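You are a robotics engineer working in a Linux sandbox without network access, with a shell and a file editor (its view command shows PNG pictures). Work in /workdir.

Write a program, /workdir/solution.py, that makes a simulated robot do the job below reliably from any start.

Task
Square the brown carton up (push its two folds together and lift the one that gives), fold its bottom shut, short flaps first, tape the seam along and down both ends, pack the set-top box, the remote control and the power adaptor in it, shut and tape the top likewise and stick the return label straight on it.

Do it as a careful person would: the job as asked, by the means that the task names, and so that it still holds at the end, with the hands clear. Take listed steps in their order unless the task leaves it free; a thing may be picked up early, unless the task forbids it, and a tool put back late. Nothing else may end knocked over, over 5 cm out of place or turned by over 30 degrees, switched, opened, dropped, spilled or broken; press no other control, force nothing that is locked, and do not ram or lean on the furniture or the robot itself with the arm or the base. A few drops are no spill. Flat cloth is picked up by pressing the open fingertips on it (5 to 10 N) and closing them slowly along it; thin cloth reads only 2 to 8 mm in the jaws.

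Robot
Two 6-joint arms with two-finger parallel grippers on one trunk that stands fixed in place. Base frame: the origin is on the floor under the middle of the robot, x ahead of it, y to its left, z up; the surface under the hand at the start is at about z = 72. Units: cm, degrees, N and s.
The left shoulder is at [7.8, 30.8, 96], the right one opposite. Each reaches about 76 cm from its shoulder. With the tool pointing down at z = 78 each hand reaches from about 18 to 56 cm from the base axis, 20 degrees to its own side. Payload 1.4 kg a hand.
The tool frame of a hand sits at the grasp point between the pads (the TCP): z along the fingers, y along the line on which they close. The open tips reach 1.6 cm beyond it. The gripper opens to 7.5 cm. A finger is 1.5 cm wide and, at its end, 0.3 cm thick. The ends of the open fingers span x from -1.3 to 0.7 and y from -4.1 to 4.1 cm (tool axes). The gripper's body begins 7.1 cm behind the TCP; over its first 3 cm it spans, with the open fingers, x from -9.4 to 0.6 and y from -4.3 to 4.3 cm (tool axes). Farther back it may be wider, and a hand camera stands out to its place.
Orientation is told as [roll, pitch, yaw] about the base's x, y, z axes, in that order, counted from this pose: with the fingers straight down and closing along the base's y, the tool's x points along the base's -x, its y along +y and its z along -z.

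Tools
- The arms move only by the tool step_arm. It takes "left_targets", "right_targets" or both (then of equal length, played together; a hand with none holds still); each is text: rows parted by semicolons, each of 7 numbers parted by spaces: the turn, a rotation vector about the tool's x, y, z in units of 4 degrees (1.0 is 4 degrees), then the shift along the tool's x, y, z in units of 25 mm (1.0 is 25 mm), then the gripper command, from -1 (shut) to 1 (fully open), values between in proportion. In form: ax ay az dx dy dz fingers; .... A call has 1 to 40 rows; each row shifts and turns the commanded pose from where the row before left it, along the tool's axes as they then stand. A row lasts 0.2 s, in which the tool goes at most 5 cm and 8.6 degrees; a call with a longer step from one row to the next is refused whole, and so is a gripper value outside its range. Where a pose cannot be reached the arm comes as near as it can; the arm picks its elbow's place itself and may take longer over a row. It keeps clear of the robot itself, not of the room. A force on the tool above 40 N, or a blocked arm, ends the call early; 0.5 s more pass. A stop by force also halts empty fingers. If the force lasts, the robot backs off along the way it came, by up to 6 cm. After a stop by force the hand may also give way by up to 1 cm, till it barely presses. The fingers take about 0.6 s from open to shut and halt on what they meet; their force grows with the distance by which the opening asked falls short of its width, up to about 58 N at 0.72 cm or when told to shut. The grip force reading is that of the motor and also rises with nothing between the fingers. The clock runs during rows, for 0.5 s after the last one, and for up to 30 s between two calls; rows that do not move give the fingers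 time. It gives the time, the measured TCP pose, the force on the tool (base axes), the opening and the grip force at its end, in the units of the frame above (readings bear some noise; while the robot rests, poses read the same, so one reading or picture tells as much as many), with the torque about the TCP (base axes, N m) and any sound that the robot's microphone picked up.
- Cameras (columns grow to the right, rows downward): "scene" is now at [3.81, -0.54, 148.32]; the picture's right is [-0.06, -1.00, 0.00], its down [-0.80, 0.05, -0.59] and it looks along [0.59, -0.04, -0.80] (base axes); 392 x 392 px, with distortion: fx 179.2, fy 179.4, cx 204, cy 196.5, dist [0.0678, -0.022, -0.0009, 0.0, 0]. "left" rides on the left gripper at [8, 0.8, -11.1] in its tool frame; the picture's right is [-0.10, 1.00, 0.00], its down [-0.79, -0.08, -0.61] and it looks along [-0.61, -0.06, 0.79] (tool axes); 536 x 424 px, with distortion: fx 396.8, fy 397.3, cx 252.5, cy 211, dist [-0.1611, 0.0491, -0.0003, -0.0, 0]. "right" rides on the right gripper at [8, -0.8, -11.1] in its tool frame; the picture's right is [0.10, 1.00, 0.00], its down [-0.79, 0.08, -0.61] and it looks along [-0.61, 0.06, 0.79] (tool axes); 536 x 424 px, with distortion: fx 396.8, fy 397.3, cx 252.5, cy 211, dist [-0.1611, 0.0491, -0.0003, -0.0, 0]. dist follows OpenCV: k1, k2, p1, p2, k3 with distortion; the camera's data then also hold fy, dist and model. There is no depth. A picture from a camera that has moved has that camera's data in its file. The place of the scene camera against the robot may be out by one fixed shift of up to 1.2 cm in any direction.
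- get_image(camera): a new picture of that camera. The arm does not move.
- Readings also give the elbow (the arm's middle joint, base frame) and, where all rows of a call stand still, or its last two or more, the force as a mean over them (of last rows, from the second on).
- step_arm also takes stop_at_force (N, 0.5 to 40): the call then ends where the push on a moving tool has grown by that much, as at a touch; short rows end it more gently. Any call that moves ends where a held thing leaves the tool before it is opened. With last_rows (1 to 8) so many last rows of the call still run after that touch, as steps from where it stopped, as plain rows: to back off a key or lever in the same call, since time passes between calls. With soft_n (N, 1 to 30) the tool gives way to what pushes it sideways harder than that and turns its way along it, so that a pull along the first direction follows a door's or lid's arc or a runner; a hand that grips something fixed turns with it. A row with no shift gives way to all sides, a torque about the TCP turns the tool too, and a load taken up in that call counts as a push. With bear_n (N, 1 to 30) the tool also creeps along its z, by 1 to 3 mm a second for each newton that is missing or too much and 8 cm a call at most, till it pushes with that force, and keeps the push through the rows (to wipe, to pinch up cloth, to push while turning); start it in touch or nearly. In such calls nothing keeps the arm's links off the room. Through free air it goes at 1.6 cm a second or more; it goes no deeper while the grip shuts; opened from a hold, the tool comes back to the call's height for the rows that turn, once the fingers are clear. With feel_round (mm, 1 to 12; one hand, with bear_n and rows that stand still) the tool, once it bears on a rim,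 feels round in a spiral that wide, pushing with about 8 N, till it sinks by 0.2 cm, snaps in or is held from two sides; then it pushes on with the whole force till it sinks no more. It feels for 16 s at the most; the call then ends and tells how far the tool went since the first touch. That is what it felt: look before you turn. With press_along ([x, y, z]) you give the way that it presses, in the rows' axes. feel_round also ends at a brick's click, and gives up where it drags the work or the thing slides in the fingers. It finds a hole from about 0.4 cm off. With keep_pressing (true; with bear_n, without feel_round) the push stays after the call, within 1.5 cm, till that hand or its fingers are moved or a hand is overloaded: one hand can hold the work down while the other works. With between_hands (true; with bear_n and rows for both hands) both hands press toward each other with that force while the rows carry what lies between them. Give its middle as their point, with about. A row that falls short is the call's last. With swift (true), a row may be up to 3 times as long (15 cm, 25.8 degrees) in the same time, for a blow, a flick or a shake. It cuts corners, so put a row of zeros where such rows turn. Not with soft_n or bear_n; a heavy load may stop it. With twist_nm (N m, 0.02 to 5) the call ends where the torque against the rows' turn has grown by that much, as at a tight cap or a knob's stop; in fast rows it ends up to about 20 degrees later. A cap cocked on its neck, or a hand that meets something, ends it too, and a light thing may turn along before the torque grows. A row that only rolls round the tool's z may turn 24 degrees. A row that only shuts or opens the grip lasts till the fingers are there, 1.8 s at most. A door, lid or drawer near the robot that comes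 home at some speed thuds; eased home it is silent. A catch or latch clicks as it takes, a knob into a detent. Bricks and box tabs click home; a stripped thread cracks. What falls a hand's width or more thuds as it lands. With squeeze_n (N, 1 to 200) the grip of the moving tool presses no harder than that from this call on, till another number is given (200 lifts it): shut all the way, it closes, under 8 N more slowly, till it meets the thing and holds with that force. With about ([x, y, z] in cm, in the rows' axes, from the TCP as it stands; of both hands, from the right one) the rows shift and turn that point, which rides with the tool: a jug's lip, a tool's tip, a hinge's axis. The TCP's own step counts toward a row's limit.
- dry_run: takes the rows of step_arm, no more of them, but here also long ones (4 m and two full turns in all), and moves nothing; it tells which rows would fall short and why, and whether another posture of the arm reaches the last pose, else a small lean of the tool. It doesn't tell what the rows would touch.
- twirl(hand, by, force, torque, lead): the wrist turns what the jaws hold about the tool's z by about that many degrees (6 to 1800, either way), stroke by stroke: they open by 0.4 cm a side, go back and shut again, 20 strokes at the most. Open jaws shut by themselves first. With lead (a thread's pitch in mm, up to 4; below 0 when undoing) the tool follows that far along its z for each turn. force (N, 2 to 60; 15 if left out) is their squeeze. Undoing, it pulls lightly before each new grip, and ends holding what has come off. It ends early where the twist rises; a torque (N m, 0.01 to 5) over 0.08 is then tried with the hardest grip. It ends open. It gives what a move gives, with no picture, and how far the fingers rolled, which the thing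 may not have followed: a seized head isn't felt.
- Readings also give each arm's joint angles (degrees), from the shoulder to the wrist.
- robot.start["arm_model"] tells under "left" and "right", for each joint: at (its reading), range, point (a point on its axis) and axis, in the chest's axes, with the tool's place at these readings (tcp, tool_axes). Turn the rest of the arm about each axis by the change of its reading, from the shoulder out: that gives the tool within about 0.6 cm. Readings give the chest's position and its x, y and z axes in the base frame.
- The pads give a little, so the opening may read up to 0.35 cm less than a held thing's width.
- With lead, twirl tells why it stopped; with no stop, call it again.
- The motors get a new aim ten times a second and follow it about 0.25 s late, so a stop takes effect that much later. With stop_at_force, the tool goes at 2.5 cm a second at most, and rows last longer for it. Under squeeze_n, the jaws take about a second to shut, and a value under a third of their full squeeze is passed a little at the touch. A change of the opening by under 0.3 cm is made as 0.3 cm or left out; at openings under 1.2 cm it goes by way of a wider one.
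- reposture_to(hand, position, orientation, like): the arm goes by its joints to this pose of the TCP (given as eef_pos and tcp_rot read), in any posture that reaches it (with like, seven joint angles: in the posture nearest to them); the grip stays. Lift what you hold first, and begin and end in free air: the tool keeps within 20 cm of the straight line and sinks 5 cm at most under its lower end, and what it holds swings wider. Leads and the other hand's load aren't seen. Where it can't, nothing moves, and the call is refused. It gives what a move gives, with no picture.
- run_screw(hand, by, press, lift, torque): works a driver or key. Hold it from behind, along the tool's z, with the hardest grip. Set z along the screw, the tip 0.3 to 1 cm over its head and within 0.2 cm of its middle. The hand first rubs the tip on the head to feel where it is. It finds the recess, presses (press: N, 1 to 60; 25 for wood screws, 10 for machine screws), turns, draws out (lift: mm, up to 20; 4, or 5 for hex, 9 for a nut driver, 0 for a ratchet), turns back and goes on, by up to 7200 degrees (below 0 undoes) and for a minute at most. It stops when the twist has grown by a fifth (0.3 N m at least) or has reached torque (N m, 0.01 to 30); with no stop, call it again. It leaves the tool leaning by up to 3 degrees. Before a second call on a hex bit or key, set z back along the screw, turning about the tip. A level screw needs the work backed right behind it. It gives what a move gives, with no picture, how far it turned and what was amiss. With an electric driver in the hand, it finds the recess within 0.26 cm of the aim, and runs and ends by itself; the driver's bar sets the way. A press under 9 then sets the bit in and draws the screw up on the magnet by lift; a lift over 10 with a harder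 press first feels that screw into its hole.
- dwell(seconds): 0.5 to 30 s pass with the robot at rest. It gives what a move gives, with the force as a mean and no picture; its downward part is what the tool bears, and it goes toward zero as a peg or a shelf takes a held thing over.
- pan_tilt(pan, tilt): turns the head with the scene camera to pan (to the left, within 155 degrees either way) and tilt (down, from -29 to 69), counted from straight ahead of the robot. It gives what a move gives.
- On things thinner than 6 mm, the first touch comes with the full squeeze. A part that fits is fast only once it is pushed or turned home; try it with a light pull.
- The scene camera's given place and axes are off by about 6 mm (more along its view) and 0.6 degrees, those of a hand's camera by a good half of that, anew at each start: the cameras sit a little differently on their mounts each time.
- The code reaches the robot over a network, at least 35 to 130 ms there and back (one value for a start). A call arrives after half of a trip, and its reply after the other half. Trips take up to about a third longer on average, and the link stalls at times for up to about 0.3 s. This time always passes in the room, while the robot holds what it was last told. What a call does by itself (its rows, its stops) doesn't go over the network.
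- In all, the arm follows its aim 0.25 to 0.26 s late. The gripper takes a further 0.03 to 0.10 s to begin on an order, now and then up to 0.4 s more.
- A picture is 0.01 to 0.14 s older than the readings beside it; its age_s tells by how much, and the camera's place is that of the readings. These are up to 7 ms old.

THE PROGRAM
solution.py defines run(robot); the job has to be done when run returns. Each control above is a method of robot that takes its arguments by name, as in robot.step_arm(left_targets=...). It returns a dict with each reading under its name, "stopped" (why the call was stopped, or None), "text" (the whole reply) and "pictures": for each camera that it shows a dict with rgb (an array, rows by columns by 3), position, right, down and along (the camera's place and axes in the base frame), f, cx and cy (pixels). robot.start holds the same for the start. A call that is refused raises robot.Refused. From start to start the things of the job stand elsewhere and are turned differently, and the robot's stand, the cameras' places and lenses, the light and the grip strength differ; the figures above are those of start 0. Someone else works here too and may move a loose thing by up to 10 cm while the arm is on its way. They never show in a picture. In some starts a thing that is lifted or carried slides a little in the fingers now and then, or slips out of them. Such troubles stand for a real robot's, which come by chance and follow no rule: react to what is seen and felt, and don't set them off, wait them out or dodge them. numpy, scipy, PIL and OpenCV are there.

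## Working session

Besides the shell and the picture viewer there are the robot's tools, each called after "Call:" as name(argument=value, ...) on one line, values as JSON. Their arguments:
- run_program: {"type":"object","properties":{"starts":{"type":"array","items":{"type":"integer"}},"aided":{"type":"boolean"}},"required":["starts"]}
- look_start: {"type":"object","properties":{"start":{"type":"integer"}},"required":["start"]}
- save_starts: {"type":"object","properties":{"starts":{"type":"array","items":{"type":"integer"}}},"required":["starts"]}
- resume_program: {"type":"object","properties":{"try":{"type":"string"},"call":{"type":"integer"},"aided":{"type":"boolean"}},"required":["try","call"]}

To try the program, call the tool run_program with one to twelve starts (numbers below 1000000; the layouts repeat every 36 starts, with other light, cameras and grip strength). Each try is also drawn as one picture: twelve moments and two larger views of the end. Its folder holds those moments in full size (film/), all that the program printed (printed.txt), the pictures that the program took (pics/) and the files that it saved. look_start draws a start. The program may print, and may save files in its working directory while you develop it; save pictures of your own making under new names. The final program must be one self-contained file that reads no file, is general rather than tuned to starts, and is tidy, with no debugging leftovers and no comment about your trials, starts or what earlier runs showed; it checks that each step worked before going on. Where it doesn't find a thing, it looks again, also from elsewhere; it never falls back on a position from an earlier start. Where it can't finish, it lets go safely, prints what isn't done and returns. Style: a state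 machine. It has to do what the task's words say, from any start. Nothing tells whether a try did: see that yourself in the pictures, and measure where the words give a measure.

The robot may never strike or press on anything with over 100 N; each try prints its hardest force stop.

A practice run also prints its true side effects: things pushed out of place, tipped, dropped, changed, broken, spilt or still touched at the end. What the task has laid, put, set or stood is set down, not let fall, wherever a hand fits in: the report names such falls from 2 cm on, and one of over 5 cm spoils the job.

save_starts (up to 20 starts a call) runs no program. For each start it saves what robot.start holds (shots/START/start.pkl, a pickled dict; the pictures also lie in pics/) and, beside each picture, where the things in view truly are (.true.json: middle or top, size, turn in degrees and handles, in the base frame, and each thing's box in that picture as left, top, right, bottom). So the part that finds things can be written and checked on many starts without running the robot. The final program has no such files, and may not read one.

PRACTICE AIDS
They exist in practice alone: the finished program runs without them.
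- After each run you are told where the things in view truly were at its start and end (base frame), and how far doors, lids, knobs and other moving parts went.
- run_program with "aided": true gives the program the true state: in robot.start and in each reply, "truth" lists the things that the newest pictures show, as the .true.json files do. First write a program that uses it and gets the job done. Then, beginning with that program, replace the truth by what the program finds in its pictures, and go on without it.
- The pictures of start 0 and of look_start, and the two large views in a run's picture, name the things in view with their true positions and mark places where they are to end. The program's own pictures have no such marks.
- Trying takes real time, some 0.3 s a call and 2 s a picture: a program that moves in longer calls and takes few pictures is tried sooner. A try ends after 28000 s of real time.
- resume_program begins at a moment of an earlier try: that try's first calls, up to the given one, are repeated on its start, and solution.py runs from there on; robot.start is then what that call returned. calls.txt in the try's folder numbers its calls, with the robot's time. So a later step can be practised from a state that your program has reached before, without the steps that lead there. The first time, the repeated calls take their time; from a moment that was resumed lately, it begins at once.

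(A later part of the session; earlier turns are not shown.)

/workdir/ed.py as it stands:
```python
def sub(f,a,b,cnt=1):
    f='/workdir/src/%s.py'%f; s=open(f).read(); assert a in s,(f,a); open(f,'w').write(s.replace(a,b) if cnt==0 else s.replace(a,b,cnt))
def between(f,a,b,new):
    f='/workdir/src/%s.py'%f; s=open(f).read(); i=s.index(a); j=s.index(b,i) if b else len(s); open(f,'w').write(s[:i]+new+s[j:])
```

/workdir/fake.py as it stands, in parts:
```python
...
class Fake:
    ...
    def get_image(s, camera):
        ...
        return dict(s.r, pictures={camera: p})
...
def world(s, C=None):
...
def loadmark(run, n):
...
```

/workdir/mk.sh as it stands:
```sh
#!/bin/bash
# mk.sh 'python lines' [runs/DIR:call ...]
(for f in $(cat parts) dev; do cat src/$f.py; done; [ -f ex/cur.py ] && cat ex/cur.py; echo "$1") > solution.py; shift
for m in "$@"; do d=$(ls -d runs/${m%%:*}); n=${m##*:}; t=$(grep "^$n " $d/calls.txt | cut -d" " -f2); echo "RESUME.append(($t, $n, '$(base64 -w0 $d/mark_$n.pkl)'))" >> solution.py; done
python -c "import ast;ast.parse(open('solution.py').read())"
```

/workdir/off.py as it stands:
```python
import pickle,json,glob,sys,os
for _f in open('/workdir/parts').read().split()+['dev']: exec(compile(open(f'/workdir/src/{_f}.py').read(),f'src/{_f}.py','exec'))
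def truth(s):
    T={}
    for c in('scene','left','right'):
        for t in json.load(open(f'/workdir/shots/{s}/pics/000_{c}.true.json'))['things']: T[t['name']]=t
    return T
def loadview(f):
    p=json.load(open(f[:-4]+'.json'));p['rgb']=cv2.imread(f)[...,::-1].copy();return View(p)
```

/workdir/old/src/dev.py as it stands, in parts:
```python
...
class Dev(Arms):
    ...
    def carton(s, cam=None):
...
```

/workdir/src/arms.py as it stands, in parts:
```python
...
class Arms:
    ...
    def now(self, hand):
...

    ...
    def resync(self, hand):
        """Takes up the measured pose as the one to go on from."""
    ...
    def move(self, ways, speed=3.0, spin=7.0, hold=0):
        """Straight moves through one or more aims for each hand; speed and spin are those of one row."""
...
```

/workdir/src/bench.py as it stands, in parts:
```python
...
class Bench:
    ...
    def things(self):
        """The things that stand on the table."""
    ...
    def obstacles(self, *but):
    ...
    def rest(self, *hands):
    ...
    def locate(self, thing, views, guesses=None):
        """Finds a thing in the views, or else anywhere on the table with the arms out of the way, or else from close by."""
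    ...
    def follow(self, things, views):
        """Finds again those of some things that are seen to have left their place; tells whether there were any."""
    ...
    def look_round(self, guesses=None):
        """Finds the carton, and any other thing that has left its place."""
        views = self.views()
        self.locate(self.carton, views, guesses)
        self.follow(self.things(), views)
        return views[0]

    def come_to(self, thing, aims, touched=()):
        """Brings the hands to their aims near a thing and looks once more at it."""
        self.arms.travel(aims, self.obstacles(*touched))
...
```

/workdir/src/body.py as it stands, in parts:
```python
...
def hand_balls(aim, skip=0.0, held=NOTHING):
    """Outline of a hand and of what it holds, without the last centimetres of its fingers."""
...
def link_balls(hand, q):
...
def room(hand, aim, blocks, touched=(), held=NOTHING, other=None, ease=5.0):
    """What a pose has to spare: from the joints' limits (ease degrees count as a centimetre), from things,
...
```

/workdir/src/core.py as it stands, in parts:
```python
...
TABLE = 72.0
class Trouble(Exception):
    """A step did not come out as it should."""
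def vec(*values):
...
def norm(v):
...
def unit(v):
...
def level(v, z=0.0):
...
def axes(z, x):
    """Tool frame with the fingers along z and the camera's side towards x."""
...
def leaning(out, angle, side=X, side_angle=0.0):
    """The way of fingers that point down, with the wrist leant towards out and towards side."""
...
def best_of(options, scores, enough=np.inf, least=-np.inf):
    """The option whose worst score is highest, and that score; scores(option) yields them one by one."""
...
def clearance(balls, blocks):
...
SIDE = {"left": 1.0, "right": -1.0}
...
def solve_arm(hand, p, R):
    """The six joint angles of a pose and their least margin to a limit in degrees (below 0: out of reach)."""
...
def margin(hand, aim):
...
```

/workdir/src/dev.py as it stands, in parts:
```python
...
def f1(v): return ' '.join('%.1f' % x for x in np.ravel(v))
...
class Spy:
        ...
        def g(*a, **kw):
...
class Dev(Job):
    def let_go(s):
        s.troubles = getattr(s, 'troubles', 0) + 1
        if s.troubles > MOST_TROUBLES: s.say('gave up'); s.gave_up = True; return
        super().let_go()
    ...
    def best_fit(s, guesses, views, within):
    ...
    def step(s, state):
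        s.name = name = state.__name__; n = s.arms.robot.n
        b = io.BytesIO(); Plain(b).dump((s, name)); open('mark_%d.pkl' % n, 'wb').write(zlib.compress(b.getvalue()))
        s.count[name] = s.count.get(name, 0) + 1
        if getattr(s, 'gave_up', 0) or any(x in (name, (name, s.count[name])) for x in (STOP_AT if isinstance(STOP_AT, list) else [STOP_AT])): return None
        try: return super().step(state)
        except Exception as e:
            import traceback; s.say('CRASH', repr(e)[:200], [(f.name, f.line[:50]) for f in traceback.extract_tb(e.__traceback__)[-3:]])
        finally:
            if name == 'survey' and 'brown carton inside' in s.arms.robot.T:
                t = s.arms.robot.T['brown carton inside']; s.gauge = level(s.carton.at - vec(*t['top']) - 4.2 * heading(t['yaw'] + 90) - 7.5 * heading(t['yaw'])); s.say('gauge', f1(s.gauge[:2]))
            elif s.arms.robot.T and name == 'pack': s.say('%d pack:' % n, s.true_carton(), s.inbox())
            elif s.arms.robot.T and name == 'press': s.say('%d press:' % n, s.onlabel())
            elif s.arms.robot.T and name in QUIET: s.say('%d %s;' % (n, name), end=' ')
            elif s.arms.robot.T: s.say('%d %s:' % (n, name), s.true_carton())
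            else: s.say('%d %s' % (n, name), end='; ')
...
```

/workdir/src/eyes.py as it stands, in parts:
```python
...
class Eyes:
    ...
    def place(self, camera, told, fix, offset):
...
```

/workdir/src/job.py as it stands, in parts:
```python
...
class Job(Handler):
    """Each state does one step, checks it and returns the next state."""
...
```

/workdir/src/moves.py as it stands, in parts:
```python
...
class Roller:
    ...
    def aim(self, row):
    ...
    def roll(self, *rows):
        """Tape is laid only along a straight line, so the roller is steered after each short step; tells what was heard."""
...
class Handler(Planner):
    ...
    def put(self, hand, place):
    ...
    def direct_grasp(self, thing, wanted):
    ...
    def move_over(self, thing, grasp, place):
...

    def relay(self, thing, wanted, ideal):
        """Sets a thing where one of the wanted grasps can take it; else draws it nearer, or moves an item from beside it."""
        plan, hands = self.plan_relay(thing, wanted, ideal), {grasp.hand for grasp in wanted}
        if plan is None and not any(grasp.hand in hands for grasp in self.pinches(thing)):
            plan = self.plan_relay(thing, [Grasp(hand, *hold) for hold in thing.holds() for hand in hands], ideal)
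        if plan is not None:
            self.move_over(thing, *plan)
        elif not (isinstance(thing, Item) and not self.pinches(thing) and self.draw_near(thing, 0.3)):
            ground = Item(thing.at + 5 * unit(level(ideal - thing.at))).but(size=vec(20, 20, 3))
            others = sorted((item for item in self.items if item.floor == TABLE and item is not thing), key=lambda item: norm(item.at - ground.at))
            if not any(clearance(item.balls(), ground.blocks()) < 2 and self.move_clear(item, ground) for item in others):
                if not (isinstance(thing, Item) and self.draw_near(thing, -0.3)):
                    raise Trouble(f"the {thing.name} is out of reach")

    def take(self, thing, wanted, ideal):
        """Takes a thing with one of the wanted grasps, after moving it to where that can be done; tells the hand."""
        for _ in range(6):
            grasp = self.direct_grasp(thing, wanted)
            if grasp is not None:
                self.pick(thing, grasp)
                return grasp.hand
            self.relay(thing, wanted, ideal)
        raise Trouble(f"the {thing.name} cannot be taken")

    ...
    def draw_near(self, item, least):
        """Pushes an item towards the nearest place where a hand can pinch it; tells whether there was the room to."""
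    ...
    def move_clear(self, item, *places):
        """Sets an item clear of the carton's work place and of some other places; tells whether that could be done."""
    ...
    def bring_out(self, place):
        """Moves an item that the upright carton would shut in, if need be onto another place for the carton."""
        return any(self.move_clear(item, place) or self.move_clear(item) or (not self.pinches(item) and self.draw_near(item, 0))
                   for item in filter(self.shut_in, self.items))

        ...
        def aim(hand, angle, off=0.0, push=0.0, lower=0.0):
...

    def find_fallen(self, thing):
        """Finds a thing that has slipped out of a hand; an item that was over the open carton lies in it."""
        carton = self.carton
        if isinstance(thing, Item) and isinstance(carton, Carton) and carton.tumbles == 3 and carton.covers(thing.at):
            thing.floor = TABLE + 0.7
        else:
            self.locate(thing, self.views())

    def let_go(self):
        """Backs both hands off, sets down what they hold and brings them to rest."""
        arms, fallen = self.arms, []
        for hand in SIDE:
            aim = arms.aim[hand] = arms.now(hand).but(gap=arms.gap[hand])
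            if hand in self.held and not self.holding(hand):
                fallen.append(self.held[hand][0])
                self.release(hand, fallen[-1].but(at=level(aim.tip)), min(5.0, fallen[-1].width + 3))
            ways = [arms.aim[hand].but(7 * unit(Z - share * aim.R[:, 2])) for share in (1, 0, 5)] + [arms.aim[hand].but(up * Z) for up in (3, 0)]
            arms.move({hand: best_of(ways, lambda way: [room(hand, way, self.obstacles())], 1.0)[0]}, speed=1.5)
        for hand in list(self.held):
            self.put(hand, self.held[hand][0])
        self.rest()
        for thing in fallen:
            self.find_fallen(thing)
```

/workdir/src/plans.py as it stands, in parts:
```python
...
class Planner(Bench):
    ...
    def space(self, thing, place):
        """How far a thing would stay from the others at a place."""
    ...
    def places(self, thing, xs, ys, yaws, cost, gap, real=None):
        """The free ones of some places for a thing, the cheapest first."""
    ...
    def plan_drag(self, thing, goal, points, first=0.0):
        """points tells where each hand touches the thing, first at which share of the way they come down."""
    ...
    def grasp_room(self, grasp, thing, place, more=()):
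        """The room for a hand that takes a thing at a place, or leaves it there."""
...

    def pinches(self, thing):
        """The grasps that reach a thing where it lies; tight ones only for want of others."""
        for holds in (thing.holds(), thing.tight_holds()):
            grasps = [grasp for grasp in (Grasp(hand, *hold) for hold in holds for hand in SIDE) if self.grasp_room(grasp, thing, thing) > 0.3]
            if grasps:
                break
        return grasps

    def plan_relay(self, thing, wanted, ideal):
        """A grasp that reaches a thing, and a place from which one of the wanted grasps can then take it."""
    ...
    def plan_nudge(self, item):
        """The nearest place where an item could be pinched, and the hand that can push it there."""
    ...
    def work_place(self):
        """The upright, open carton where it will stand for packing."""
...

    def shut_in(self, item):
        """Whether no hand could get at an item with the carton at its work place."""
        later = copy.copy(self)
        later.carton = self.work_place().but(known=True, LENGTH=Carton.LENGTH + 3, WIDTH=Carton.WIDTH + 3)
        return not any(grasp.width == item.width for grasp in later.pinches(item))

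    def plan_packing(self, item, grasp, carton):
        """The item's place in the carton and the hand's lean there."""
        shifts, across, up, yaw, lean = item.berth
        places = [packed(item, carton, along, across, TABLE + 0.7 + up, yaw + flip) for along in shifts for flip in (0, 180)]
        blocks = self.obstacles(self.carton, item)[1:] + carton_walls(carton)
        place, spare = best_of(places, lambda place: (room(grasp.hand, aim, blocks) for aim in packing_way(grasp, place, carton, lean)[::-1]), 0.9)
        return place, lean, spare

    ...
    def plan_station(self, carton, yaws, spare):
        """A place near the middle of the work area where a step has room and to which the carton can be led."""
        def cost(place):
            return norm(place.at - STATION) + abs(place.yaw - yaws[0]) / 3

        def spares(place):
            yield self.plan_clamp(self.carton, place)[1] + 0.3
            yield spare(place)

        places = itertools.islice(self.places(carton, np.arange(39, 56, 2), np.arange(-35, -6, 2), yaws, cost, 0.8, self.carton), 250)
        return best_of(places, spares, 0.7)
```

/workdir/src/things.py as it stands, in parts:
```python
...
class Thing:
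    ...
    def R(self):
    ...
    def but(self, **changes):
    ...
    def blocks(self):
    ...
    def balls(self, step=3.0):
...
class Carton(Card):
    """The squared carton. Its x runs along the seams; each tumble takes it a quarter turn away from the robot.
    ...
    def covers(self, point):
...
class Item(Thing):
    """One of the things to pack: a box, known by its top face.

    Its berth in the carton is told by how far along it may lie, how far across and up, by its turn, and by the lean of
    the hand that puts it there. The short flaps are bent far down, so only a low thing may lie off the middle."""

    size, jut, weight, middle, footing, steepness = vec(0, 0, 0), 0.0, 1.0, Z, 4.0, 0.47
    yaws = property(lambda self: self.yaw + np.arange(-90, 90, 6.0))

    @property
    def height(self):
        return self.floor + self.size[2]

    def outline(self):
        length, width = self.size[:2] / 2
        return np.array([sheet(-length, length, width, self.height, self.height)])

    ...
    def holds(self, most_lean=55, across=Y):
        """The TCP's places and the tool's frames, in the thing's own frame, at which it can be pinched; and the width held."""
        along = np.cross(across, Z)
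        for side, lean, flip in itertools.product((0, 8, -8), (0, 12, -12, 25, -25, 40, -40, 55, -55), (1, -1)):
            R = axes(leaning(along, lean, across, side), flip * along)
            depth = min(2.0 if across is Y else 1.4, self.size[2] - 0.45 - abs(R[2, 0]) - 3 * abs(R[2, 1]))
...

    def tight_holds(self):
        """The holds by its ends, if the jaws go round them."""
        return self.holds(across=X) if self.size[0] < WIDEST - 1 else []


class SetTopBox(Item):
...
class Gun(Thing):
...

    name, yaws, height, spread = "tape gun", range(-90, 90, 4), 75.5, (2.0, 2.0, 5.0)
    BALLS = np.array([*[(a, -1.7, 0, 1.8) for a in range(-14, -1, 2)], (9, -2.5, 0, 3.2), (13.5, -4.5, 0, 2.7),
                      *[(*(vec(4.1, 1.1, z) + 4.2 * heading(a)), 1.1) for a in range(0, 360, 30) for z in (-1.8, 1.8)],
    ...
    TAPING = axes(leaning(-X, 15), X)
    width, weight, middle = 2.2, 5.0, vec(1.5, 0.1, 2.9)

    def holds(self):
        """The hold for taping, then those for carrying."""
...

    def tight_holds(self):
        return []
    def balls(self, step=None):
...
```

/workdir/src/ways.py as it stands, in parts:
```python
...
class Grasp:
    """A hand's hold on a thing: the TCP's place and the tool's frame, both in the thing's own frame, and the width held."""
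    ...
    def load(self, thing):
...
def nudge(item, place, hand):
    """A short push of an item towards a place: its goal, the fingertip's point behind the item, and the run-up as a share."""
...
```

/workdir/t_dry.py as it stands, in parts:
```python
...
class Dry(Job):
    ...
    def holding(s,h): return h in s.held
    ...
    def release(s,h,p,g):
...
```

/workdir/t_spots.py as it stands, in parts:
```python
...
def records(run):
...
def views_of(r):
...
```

View /workdir/v/a.png

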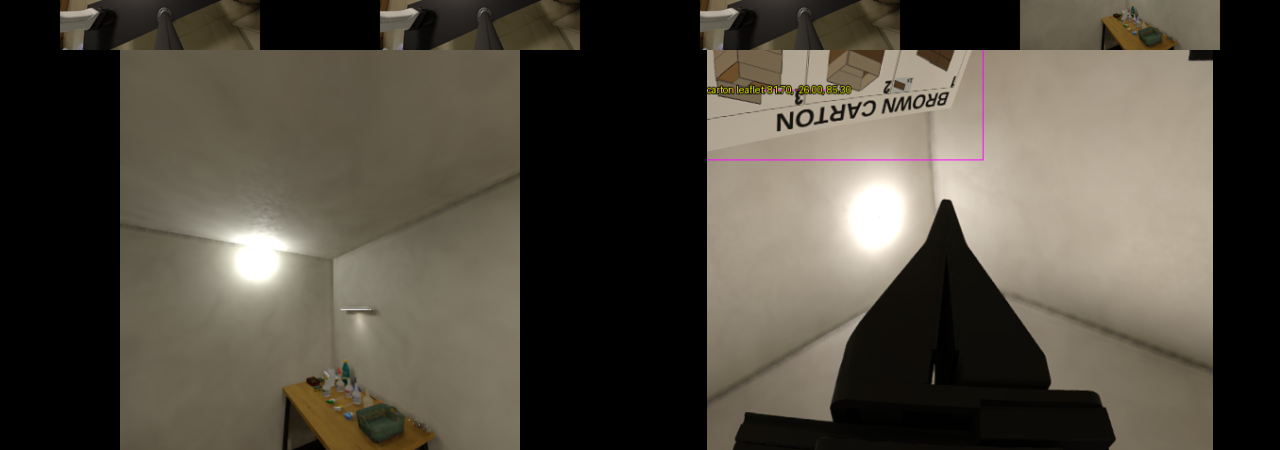

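```bash
cd /workdir; grep -l "held thing left" runs/1[3-5]*/printed.txt; cat > ex/cur.py <<'E'
def probe(s):
    s.name='probe'; arms=s.arms; s.gun_was=s.gun.but()
    s.held['right']=(s.gun,s.taping[0]); arms.gap['right']=0.0; arms.load['right']=s.taping[0].load(s.gun)
    for h in SIDE: arms.resync(h)
    arms.robot.get_image(camera='scene'); print(arms.robot.T.get('blue tape gun'), f1(arms.now('right').p))
    try: Job.let_go(s)
    except Trouble as e: print('T',e)
    print(f1(s.gun.at), s.gun.yaw); arms.robot.get_image(camera='scene'); print(arms.robot.T.get('blue tape gun'))
Dev.tape=probe
E
./mk.sh "AWAY=False" 156_start16:611; sleep 100; while pgrep -f t_dry.py >/dev/null; do sleep 3; done; cat /tmp/d1.txt /tmp/d2.txt | cut -c1-520
```

```text
runs/144_start10/printed.txt
runs/156_start16/printed.txt
7  R38/2.5| dragp9| R40/0.9T>43,-50| dragc12||| t47,-11,85/1.2|| R38/2.0| f0.7| s47,-9,142/0.5 f1.4|(63s) T0.5 R15/2.4|| t51,-11,95/0.5| t45,-15,85/2.1|| R12/0.5>40,6 R0/2.5 P0.6| L25/1.2>40,6 R8/1.5 P0.8| R12/2.5 P0.4|| f0.7| s45,-19,136/0.5 f1.2| T0.8 R15/2.4|| L1.2| ~1.9|| R30/1.8| 100s 922s
27  R38/2.5| dragc11| dragp9| dragp9| dragc6||| t45,-15,85/0.5|| R38/2.5| f0.7| s45,-17,136/0.5 f1.3| T0.8 R15/1.7|| t49,-15,95/0.5| t45,-15,85/2.1|| L25/2.2>39,6 R0/2.5 P0.6| L12/2.5>39,6 R8/1.4 P0.8| L40/0.4>39,8 R12/2.3 P0.4|| f0.7| s45,-17,136/0.5 f1.3|(90s) T0.5 R15/1.7|| L1.2| ~2.0|| R20/2.5| 123s 956s
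22  R44/2.5| R0/2.5>32,-64| L12/1.0>50,6| dragc19||| t43,-17,85/0.8|| R44/1.3| f0.7| s45,-17,136/0.5 f1.3| T0.8 R15/1.5|| t45,-15,95/0.5| t45,-15,85/1.2|| R0/2.5 P0.6| R0/1.1 P0.7| L25/1.7>38,6 R12/1.7 P0.4|| f0.7| s45,-19,136/0.5 f1.2| T0.8 R15/1.5|| L1.2| ~1.9|| R38/2.1| 45s 901s
21  R44/2.5| R0/0.5>39,-58| dragc10||| t45,-15,85/1.2|| R44/1.2| f0.7| s45,-17,136/0.5 f1.3| T0.8 R15/1.4|| t49,-15,95/0.5| t45,-15,85/2.1|| R0/2.5 P0.6| L0/2.5>39,6 R8/1.5 P0.8| L55/0.6>39,8 R12/1.4 P0.4|| f0.7| s45,-19,136/0.5 f1.2| T0.8 R15/1.4|| L1.2| ~1.9|| R38/2.4| 34s 898s
25  R38/2.5| dragc13||| t45,-15,85/1.2|| R38/2.5| f0.7| s45,-17,136/0.5 f1.3| T0.8 R15/1.3|| t49,-15,95/0.5| t45,-15,85/1.3|| L40/1.4>39,6 R0/2.5 P0.6| L0/1.4>39,6 R8/1.5 P0.8| TROUBLE pack the power adaptor is out of reach 47s 502s
20  R44/2.5| L12/2.3>39,8| R14/0.4>39,-60| dragc5||| t45,-11,85/0.5|| R44/1.2| f0.7| s45,-17,136/0.5 f1.3| T0.8 R15/2.3|| t49,-15,95/0.5| t45,-15,85/1.5|| R0/0.8 P0.6| L12/0.3>39,6 R0/1.0 P0.7| R12/2.2 P0.4|| f0.7| s45,-19,136/0.5 f1.2| T0.8 R15/2.3|| L0.9| ~1.9|| R30/1.8| 42s 900s
32  R20/2.5| R40/0.9T>26,-50| dragc12||| t45,-15,85/1.2|| R20/2.5| f0.7| s45,-17,136/0.5 f1.3| T0.8 R15/2.4|| t45,-15,95/0.5| t45,-15,85/1.2|| L12/2.5>32,2 R0/2.0 P0.6| L40/0.4>32,2 R0/2.5 P0.7| R14/0.2 P0.4|| f0.7| s45,-15,136/0.3 s41,-21,142/1.3 f1.2|(127s) T0.3 R15/2.5|(37s)| s45,-15,130/1.0 L1.1| ~2.0 ~1.6|| R20/2.5| 198s 933s
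15  R44/2.5| dragr9| dragr9| dragc13| R40/0.3>39,-54||| t45,-15,85/1.2|| R38/0.3| f0.7| s45,-17,136/0.5 f1.3| T0.8 R15/1.8|| t49,-15,95/0.5| t45,-15,85/2.1|| L40/2.5>39,6 R0/2.5 P0.6| R0/2.5 P0.7| L40/0.7>39,8 R14/1.2 P0.4|| f0.7| s45,-19,136/0.5 f1.2| T0.8 R15/1.8|| L1.2| ~1.9|| R30/1.6| 53s 937s
```

```bash
cd /workdir; cat > /tmp/e.py <<'E'
from ed import *
between('plans','    def shut_in(','    def plan_packing(','''    def alone(self, item):
        """The bench without the other items."""
        bench = copy.copy(self)
        bench.items = [item]
        return bench

    def shut_in(self, item):
        """Whether no hand could get round an item with the carton at its work place."""
        later = self.alone(item)
        later.carton = self.work_place().but(known=True, LENGTH=Carton.LENGTH + 3, WIDTH=Carton.WIDTH + 3)
        return not any(grasp.width == item.width for grasp in later.pinches(item))

''')
sub('plans','''        places = itertools.islice(self.places(carton, np.arange(39, 56, 2), np.arange(-35, -6, 2), yaws, cost, 0.8, self.carton), 250)
        return best_of(places, spares, 0.7)
''','''        places = self.places(carton, np.arange(39, 56, 2), np.arange(-35, -6, 2), yaws, cost, 0.8, self.carton)
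        near = best_of(itertools.islice(places, 30), spares, 0.7)
        if near[1] >= 0.45:
            return near
        far = best_of(itertools.islice(places, 220), spares, 0.45, near[1])
        return near if far[0] is None else far
''')
between('moves','    def relay(','    def take(','''    def relay(self, thing, wanted, ideal):
        """Sets a thing where one of the wanted grasps can take it; else moves an item from beside it, or pushes it nearer."""
        plan, hands = self.plan_relay(thing, wanted, ideal), {grasp.hand for grasp in wanted}
        if plan is None and not any(grasp.hand in hands for grasp in self.pinches(thing)):
            plan = self.plan_relay(thing, [Grasp(hand, *hold) for hold in thing.holds() for hand in hands], ideal)
        if plan is not None:
            return self.move_over(thing, *plan)
        loose = isinstance(thing, Item)
        if loose and not self.alone(thing).pinches(thing) and self.draw_near(thing, 0.3):
            return None
        ground = Item(thing.at + 5 * unit(level(ideal - thing.at))).but(size=vec(20, 20, 3))
        others = sorted((item for item in self.items if item.floor == TABLE and item is not thing), key=lambda item: norm(item.at - thing.at))
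        if not any(clearance(item.balls(), ground.blocks()) < 2 and self.move_clear(item, ground) for item in others):
            if not (loose and self.draw_near(thing, -0.3)):
                raise Trouble(f"the {thing.name} is out of reach")
        return None

'''.replace("            return self.move_over(thing, *plan)\n","            self.move_over(thing, *plan)\n            return\n").replace("            return None\n","            return\n").replace("        return None\n",""))
sub('moves','''or (not self.pinches(item) and self.draw_near(item, 0))''','''or self.draw_near(item, 0)''')
E
python - < /tmp/e.py; cat > t_e.py <<'E'
from fake import *
b=world(25,Job); b.gun.at=vec(64,-60,0); b.carton=b.carton.but(at=vec(48,-22,0),yaw=-90); it=b.items[2]
print([(g.hand,g.width,round(b.grasp_room(g,it,it),1),g.R[:,2].round(1)) for g in b.pinches(it)], b.shut_in(it))
b.move_over=lambda t,g,p: print('move',p.at,p.yaw)
print(b.move_clear(it,b.carton), b.move_clear(it)); p,s=b.plan_nudge(it); print(p[0].at,p[1],s)
E
python t_e.py
```

```text
[] True
False FalseTraceback (most recent call last):
  File "/workdir/t_e.py", line 5, in <module>
    print(b.move_clear(it,b.carton), b.move_clear(it)); p,s=b.plan_nudge(it); print(p[0].at,p[1],s)
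                                                                                    ~^^^
TypeError: 'NoneType' object is not subscriptable
```

```bash
cd /workdir; cat > t_e.py <<'E'
from fake import *
b=world(25,Job); b.gun.at=vec(64,-60,0); b.carton=b.carton.but(at=vec(48,-22,0),yaw=-90); it=b.items[2]
print(b.table.leaflet.centre,b.table.front)
for hold in it.tight_holds():
    g=Grasp('right',*hold); a=g.aim(it,g.gap)
    if margin('right',a)>-3: print(a.R[:,2].round(2),a.R[:,0].round(2),round(margin('right',a)),[round(room('right',a,[x]),1) for x in b.obstacles(it)[1:]], hand_balls(a)[:,2].min(), (hand_balls(a)[:,2]-hand_balls(a)[:,3]).min(), link_balls('right',solve_arm('right',a.p,a.R)[0])[:,2:].round(1).tolist()[-4:])
for goal in (vec(62,-12,0),vec(70,-19,0),vec(65,-17,0)):
    print(goal, b.plan_drag(it,*nudge(it,it.but(at=goal),'right'))[1], b.space(it,it.but(at=goal)))
E
python t_e.py
```

```text
[ 94.51 -23.2   80.49] 34.39999999999999
[ 0.8   0.17 -0.57] [-0.56 -0.12 -0.82] 26 [2.5, 2.5, -0.4, 2.5, 2.5, 2.5, 2.5, 2.5, 2.5] 72.11108134039331 72.11108134039331 [[98.4, 4.2], [95.0, 4.2], [91.7, 4.2], [87.4, 4.2]]
[ 62. -12.   0.] -1.0728833500610582 7.105427357601002e-15
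[ 70. -19.   0.] 0.7252494120515024 3.3479139225279386
[ 65. -17.   0.] -0.761197889126906 1.5479139225425111
```

```bash
cd /workdir; sed -i 's/(0, 12, -12, 25, -25, 40, -40, 55, -55)/(0, 12, -12, 25, -25, 38, -38, 47, -47, 55, -55)/' src/things.py; ./mk.sh "AWAY=False" 156_start16:611; export OMP_NUM_THREADS=1; (python t_dry.py 25 27 15 7 1 6 > /tmp/d1.txt 2>&1 &)
```

```text
(no output)
```

Call:
resume_program(try="156_start16", call=630, aided=true)

```text
start 16: the program ran to its end; ended at 1103 s after 13 calls; force stops 0; side effects: none; picture: runs/160_start16/film.png
truly, at the start (base frame, cm): brown carton middle [44.7, -26.7, 72.2], turned 1.0 degrees; set-top box middle [35.2, -2.7, 73.4], turned 25.0 degrees; brown carton inside top [44.7, -30.9, 79.8], turned 1.0 degrees; remote control middle [35.8, 10.9, 73.0], turned 17.0 degrees; power adaptor middle [53.5, -8.4, 73.5], turned -162.0 degrees; return label middle [52.4, 8.6, 79.5], turned -90.0 degrees; brown carton left bottom flap middle [41.2, -35.0, 72.8], turned to 0.0 degrees (shut 90.0, open 0.0); brown carton left wall middle [41.2, -26.7, 72.8], turned to 2.0 degrees (shut 90.0, open 0.0); brown carton front bottom flap middle [44.8, -35.3, 72.2], turned to 0.0 degrees (shut 90.0, open 0.0); brown carton left top flap middle [41.1, -18.5, 72.8], turned to 0.0 degrees (shut 90.0, open 0.0); brown carton front top flap middle [44.6, -18.1, 72.2], turned to 0.0 degrees (shut 90.0, open 0.0); brown carton back bottom flap middle [59.7, -35.2, 73.1], turned to 0.0 degrees (shut 90.0, open 0.0); brown carton back wall middle [59.7, -26.6, 73.1], turned to 178.0 degrees (shut 90.0, open 0.0); blue tape gun middle [52.7, -53.0, 74.9], turned 19.0 degrees; brown carton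 back top flap middle [59.6, -17.9, 73.1], turned to 0.0 degrees (shut 90.0, open 0.0)
truly, at the end (base frame, cm): brown carton middle [49.5, -13.2, 77.0], turned -48.0 degrees; remote control middle [48.3, -16.9, 73.7], turned -47.0 degrees; return label middle [52.4, 8.6, 79.5], turned -90.0 degrees; brown carton back top flap middle [40.9, -22.0, 84.1], turned to 53.3 degrees (shut 90.0, open 0.0); brown carton front top flap middle [47.3, -15.3, 84.1], turned to 53.4 degrees (shut 90.0, open 0.0); brown carton left top flap middle [39.2, -13.0, 80.9], turned to 98.5 degrees (shut 90.0, open 0.0); brown carton right top flap middle [48.9, -24.2, 81.3], turned to 91.6 degrees (shut 90.0, open 0.0); brown carton back wall middle [38.6, -24.0, 77.0], turned to 92.5 degrees (shut 90.0, open 0.0); brown carton left wall middle [36.5, -10.4, 77.0], turned to 87.5 degrees (shut 90.0, open 0.0); brown carton front bottom flap middle [46.7, -15.8, 72.2], turned to 90.0 degrees (shut 90.0, open 0.0); brown carton right bottom flap middle [48.9, -24.2, 72.5], turned to 89.7 degrees (shut 90.0, open 0.0); blue tape gun middle [49.4, -40.6, 74.9], turned -150.0 degrees; label feeder middle [55.7, 8.6, 75.7], turned -90.0 degrees; carton leaflet middle [81.7, -26.0, 85.3], turned -87.0 degrees
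truly, parts that move: brown carton left bottom flap turns from 90 (shut) to 0 (open) degrees: 0 at the start, 0 to 159.2 on the way, 89.7 at the end; brown carton left wall turns from 90 (shut) to 0 (open) degrees: 2 at the start, 2 to 135 on the way, 87.5 at the end; brown carton front bottom flap turns from 90 (shut) to 0 (open) degrees: 0 at the start, -0.4 to 90.5 on the way, 90 at the end; brown carton left top flap turns from 90 (shut) to 0 (open) degrees: 0 at the start, 0 to 161.7 on the way, 98.5 at the end; brown carton front top flap turns from 90 (shut) to 0 (open) degrees: 0 at the start, -1.5 to 90.5 on the way, 53.4 at the end; brown carton back bottom flap turns from 90 (shut) to 0 (open) degrees: 0 at the start, 0 to 90.4 on the way, 90 at the end; brown carton back wall turns from 90 (shut) to 0 (open) degrees: 178 at the start, 45 to 178 on the way, 92.5 at the end; brown carton back top flap turns from 90 (shut) to 0 (open) degrees: 0 at the start, -2.9 to 90.4 on the way, 53.3 at the end
{'name': 'blue tape gun', 'centre': [49.4, -40.6, 74.9], 'size': [30.7, 12.5, 5.8], 'yaw': -150.0, 'tilt': 0, 'foot_top_z': [72.0, 77.8], 'handles': [[56.7, -34.5, 74.9]]} 61.2 -35.2 100.2
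45.9 -40.0 0.0 -78.20746764194543
{'name': 'blue tape gun', 'centre': [49.4, -40.6, 74.9], 'size': [30.7, 12.5, 5.8], 'yaw': -150.0, 'tilt': 0, 'foot_top_z': [72.0, 77.8], 'handles': [[56.7, -34.5, 74.9]]}
611 probe: T3 @44,-19,134 e[-0.6 0.3 0.2 2.1] w88/90 f98,92,53,53
Not done: shut and tape its top
```

```bash
cut -c1-420 /tmp/d1.txt
```

```text
25  R38/2.5| R47/0.6T>42,-50| dragc11||| t45,-15,85/1.2|| R38/2.4| f0.7| s45,-17,136/0.5 f1.3| T0.8 R15/2.5|| t49,-15,95/0.5| t45,-15,85/1.3|| L38/1.8>39,6 R0/2.5 P0.6| L0/1.4>39,6 R8/1.5 P0.8| R12/2.5 P0.4|| f0.7| s45,-19,136/0.5 f1.2| T0.8 R15/2.5|| L1.2| ~1.9|| R20/1.2| 25s 900s
27  R38/2.5| dragc11| dragp9| R47/0.4>45,-50| dragc6||| t45,-15,85/1.2|| R38/1.8| f0.7| s45,-17,136/0.5 f1.3| T0.8 R15/2.4|| t49,-15,95/0.5| t45,-15,85/2.1|| L25/2.2>39,6 R0/2.5 P0.6| L12/2.5>39,6 R8/1.4 P0.8| R12/1.6 P0.4|| f0.7| s45,-19,136/0.5 f1.2| T0.8 R15/2.5|| L1.2| ~1.9|| R20/1.3| 30s 936s
15  R44/2.5| dragc8||| t45,-15,85/1.2|| R38/0.3| f0.7| s45,-17,136/0.5 f1.3| T0.8 R15/1.3|| t49,-15,95/0.5| t45,-15,85/2.1|| L38/2.5>39,6 R0/2.5 P0.6| L47/0.3>39,6 R0/1.0 P0.7| L38/0.6>39,8 R14/1.2 P0.4|| f0.7| s45,-19,136/0.5 f1.2| T0.8 R15/1.3|| L1.2| ~1.9|| R20/2.5| 22s 904s
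7  R38/2.5| dragc11||| t47,-11,85/1.2|| R38/2.0| f0.7| s47,-9,142/0.5 f1.4|(21s) T0.5 R15/1.7|| t51,-11,95/0.5| t45,-15,85/2.1|| R12/0.5>40,6 R0/2.5 P0.6| L25/1.2>40,6 R8/1.5 P0.8| L47/0.9>40,8 R12/1.3 P0.4|| f0.7| s45,-19,136/0.4 f1.2| T0.8 R15/1.7|| L1.2| ~1.9|| R20/2.5| 47s 909s
1  R20/2.5| dragc15||| t43,-15,85/0.5|| R20/2.5| f0.7| s45,-17,136/0.5 f1.3| T0.8 R15/1.5|| t45,-15,95/0.5| t45,-15,85/1.0|| R0/0.8 P0.6| R38/2.5>52,-38 R25/2.0>32,2 R0/2.5 P0.7| R12/2.5 P0.4|| f0.7| s45,-19,136/0.5 f1.2| T0.8 R15/1.5|| L1.2| ~1.9|| R20/2.5| 28s 884s
6  R20/2.5| R38/0.7>36,-50| dragc10||| t45,-15,85/1.2|| R20/2.5| f0.7| s45,-17,136/0.5 f1.3| T0.8 R15/2.4|| t45,-15,95/0.5| t45,-15,85/1.3|| L0/2.1>30,2 R0/2.5 P0.6| L47/2.5>36,4 R8/1.4 P0.9| R12/2.5 P0.4|| f0.7| s45,-13,142/0.5 f1.3| T0.5 R15/2.4|| L1.2| ~1.9|| R20/2.5| 31s 897s
```

```bash
cd /workdir; rm ex/cur.py; cat > /tmp/e.py <<'E'
from ed import *
sub('things','''    name, yaws, height, spread = "tape gun", range(-90, 90, 4), 75.5, (2.0, 2.0, 5.0)
''','''    name, height, spread = "tape gun", 75.5, (2.0, 2.0, 5.0)
    yaws = property(lambda self: self.yaw + np.arange(-90, 90, 4.0) if self.known else range(-180, 180, 4))
''')
sub('things','''    def tight_holds(self):
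        return []
''','''    def tight_holds(self):
        """Holds that stand upright or lean over the roll."""
        for lean, flip in ((0, 1), (0, -1), (-14, 1), (-14, -1), (-25, 1), (15, -1), (28, 1)):
            yield self.HANDLE + (self.MIDDLE - TABLE) * Z, axes(leaning(-X, lean), flip * X), self.width
''')
between('moves','    def find_fallen(','    def let_go(','')
between('moves','    def let_go(',None,'''    def let_go(self):
        """Backs both hands off, sets down what they hold and brings them to rest.

        What has slipped out is to be looked for, unless it is an item that was over the open carton."""
        arms, carton = self.arms, self.carton
        for hand in SIDE:
            aim = arms.aim[hand] = arms.now(hand).but(gap=arms.gap[hand])
            if hand in self.held and not self.holding(hand):
                thing = self.held[hand][0]
                inside = isinstance(thing, Item) and isinstance(carton, Carton) and carton.tumbles == 3 and carton.covers(aim.tip)
                self.release(hand, thing.but(at=level(aim.tip), known=inside, floor=TABLE + 0.7 * inside), min(5.0, thing.width + 3))
            ways = [arms.aim[hand].but(7 * unit(Z - share * aim.R[:, 2])) for share in (1, 0, 5)] + [arms.aim[hand].but(up * Z) for up in (3, 0)]
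            arms.move({hand: best_of(ways, lambda way: [room(hand, way, self.obstacles())], 1.0)[0]}, speed=1.5)
        for hand in list(self.held):
            self.put(hand, self.held[hand][0])
        self.rest()
''')
sub('bench','''        self.locate(self.carton, views, guesses)
        self.follow(self.things(), views)
''','''        self.locate(self.carton, views, guesses)
        for thing in self.things():
            if not thing.known:
                self.locate(thing, views)
        self.follow(self.things(), views)
''')
sub('plans','''    def pinches(self, thing):
        """The grasps that reach a thing where it lies; tight ones only for want of others."""
        for holds in (thing.holds(), thing.tight_holds()):
            grasps = [grasp for grasp in (Grasp(hand, *hold) for hold in holds for hand in SIDE) if self.grasp_room(grasp, thing, thing) > 0.3]
''','''    def pinches(self, thing):
        """The grasps that reach a thing where it lies; tight ones only for want of others."""
        for holds in (thing.holds(), thing.tight_holds()):
            grasps = [grasp for grasp in (Grasp(hand, *hold) for hold in holds for hand in thing.hands) if self.grasp_room(grasp, thing, thing) > 0.3]
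''')
sub('things','''    width, weight, middle = 2.2, 5.0,''','''    hands, width, weight, middle = ("right",), 2.2, 5.0,''')
sub('things','''    yaws = property(lambda self: self.yaw + np.arange(-90, 90, 6.0))
''','''    hands, yaws = tuple(SIDE), property(lambda self: self.yaw + np.arange(-90, 90, 6.0))
''')
sub('moves','''        if plan is None and not any(grasp.hand in hands for grasp in self.pinches(thing)):
            plan = self.plan_relay(thing, [Grasp(hand, *hold) for hold in thing.holds() for hand in hands], ideal)
''','''        usual = [Grasp(hand, *hold) for hold in thing.holds() for hand in hands]
        if plan is None and self.direct_grasp(thing, usual) is None:
            plan = self.plan_relay(thing, usual, ideal)
''')
E
python - < /tmp/e.py; cat > t_e.py <<'E'
from fake import *
import time
j=loadmark('156_start16',611); j.gun.known=True
def mv(t,g,p): print('  lean%.0f->'%math.degrees(math.acos(-g.R[2,2])),p.at[:2],round(p.yaw),end=''); t.at,t.yaw=p.at,p.yaw
j.move_over=mv; j.pick=lambda t,g: print(' PICK',end='')
for at,yaw in list(itertools.product(((49.4,-40.6),(42,-52),(58,-44)),(-150,180,-100,110,140)))[int(sys.argv[1])::2]:
    j.gun.at,j.gun.yaw=vec(*at,0),yaw; t0=time.time(); print(at,yaw,len(j.pinches(j.gun)),end=':')
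    try: j.take(j.gun,j.taping,j.parking)
    except Trouble as e: print(e,end='')
    print(' %.0fs'%(time.time()-t0),flush=True)
from t_spots import *
if sys.argv[1]=='0':
  r=[r for r in records('160_start16') if isinstance(r['found'],Gun)][0]; b=object.__new__(Bench); b.table=r['table']
  f,q=b.best_fit([r['guesses'][0].but(known=False)],views_of(r),200); print(f.at,f.yaw,q,r['quality'])
  for r in [r for s in (4,26,2,12) for r in records('156_start%d'%s) if isinstance(r['found'],Gun) and r['n']<5]:
    b.table=r['table']; f,q=b.best_fit(r['guesses'],views_of(r),200); print(f.at,f.yaw,q,r['found'].yaw,r['quality'])
E
(timeout 250 python t_e.py 1 > /tmp/a1.txt & timeout 250 python t_e.py 0 >/tmp/a2.txt; wait); cat /tmp/a1.txt /tmp/a2.txt
```

```text
(49.4, -40.6) 180 2:  lean14-> [ 33.1 -64. ] -165 PICK 0s
(49.4, -40.6) 110 2:  lean0-> [ 33.1 -64. ] 45 PICK 0s
(42, -52) -150 1: PICK 0s
(42, -52) -100 3: PICK 0s
(42, -52) 140 3:  lean0-> [ 33.1 -64. ] -165 PICK 0s
(58, -44) 180 0:the tape gun is out of reach 0s
(58, -44) 110 0:the tape gun is out of reach 0s
(49.4, -40.6) -150 3:  lean0-> [ 36.1 -64. ] -150 PICK 0s
(49.4, -40.6) -100 0:the tape gun is out of reach 0s
(49.4, -40.6) 140 2:  lean14-> [ 33.1 -64. ] -165 PICK 0s
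(42, -52) 180 3:  lean0-> [ 33.1 -64. ] -165 PICK 0s
(42, -52) 110 3:  lean0-> [ 33.1 -64. ] 45 PICK 0s
(58, -44) -150 1:  lean25-> [ 36.1 -64. ] -150 PICK 0s
(58, -44) -100 3:  lean14-> [ 48.1 -64. ] -105 PICK 0s
(58, -44) 140 0:the tape gun is out of reach 0s
[ 50.74 -40.66   0.  ] -153.25559220958885 0.5673079833984375 0.4123154326420573
[ 54.1  -47.16   0.  ] 9.876619852155816 0.7469055475851533 9.921023987890566 0.7469055475851533
[ 65.35 -44.     0.  ] 30.21282089137137 0.6193393281795119 30.322330305497832 0.6167497254087884
[ 44.36 -49.85   0.  ] 6.098826695400443 0.6605514896485104 6.01291254415493 0.6651458506304889
[ 63.85 -50.04   0.  ] -2.2015361855807227 0.675545916590989 -2.136009578358001 0.675545916590989
```

```bash
cd /workdir && cat mk.sh && wc -l src/*.py && ls ex | head -50 && cat parts
```

```text
#!/bin/bash
# mk.sh 'python lines' [runs/DIR:call ...]
(for f in $(cat parts) dev; do cat src/$f.py; done; [ -f ex/cur.py ] && cat ex/cur.py; echo "$1") > solution.py; shift
for m in "$@"; do d=$(ls -d runs/${m%%:*}); n=${m##*:}; t=$(grep "^$n " $d/calls.txt | cut -d" " -f2); echo "RESUME.append(($t, $n, '$(base64 -w0 $d/mark_$n.pkl)'))" >> solution.py; done
python -c "import ast;ast.parse(open('solution.py').read())"
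   185 src/arms.py
   153 src/bench.py
   132 src/body.py
   208 src/cam.py
   238 src/core.py
   139 src/dev.py
   124 src/eyes.py
   378 src/job.py
   349 src/moves.py
   250 src/plans.py
   359 src/things.py
   189 src/ways.py
  2704 total
c1.py
d1.py
e1.py
e2.py
e3.py
e4.py
e5.py
e6.py
e7.py
e8.py
e9.py
g1.py
g2.py
g3.py
inspect.py
k1.py
k2.py
l1.py
label_trace.py
lib.py
refuse.py
roll.py
sq.py
straddle.py
t1.py
t2.py
t3.py
t4.py
t5.py
tape2.py
tape_trace.py
tumble_trace.py
core body arms cam things eyes bench ways plans moves job
```

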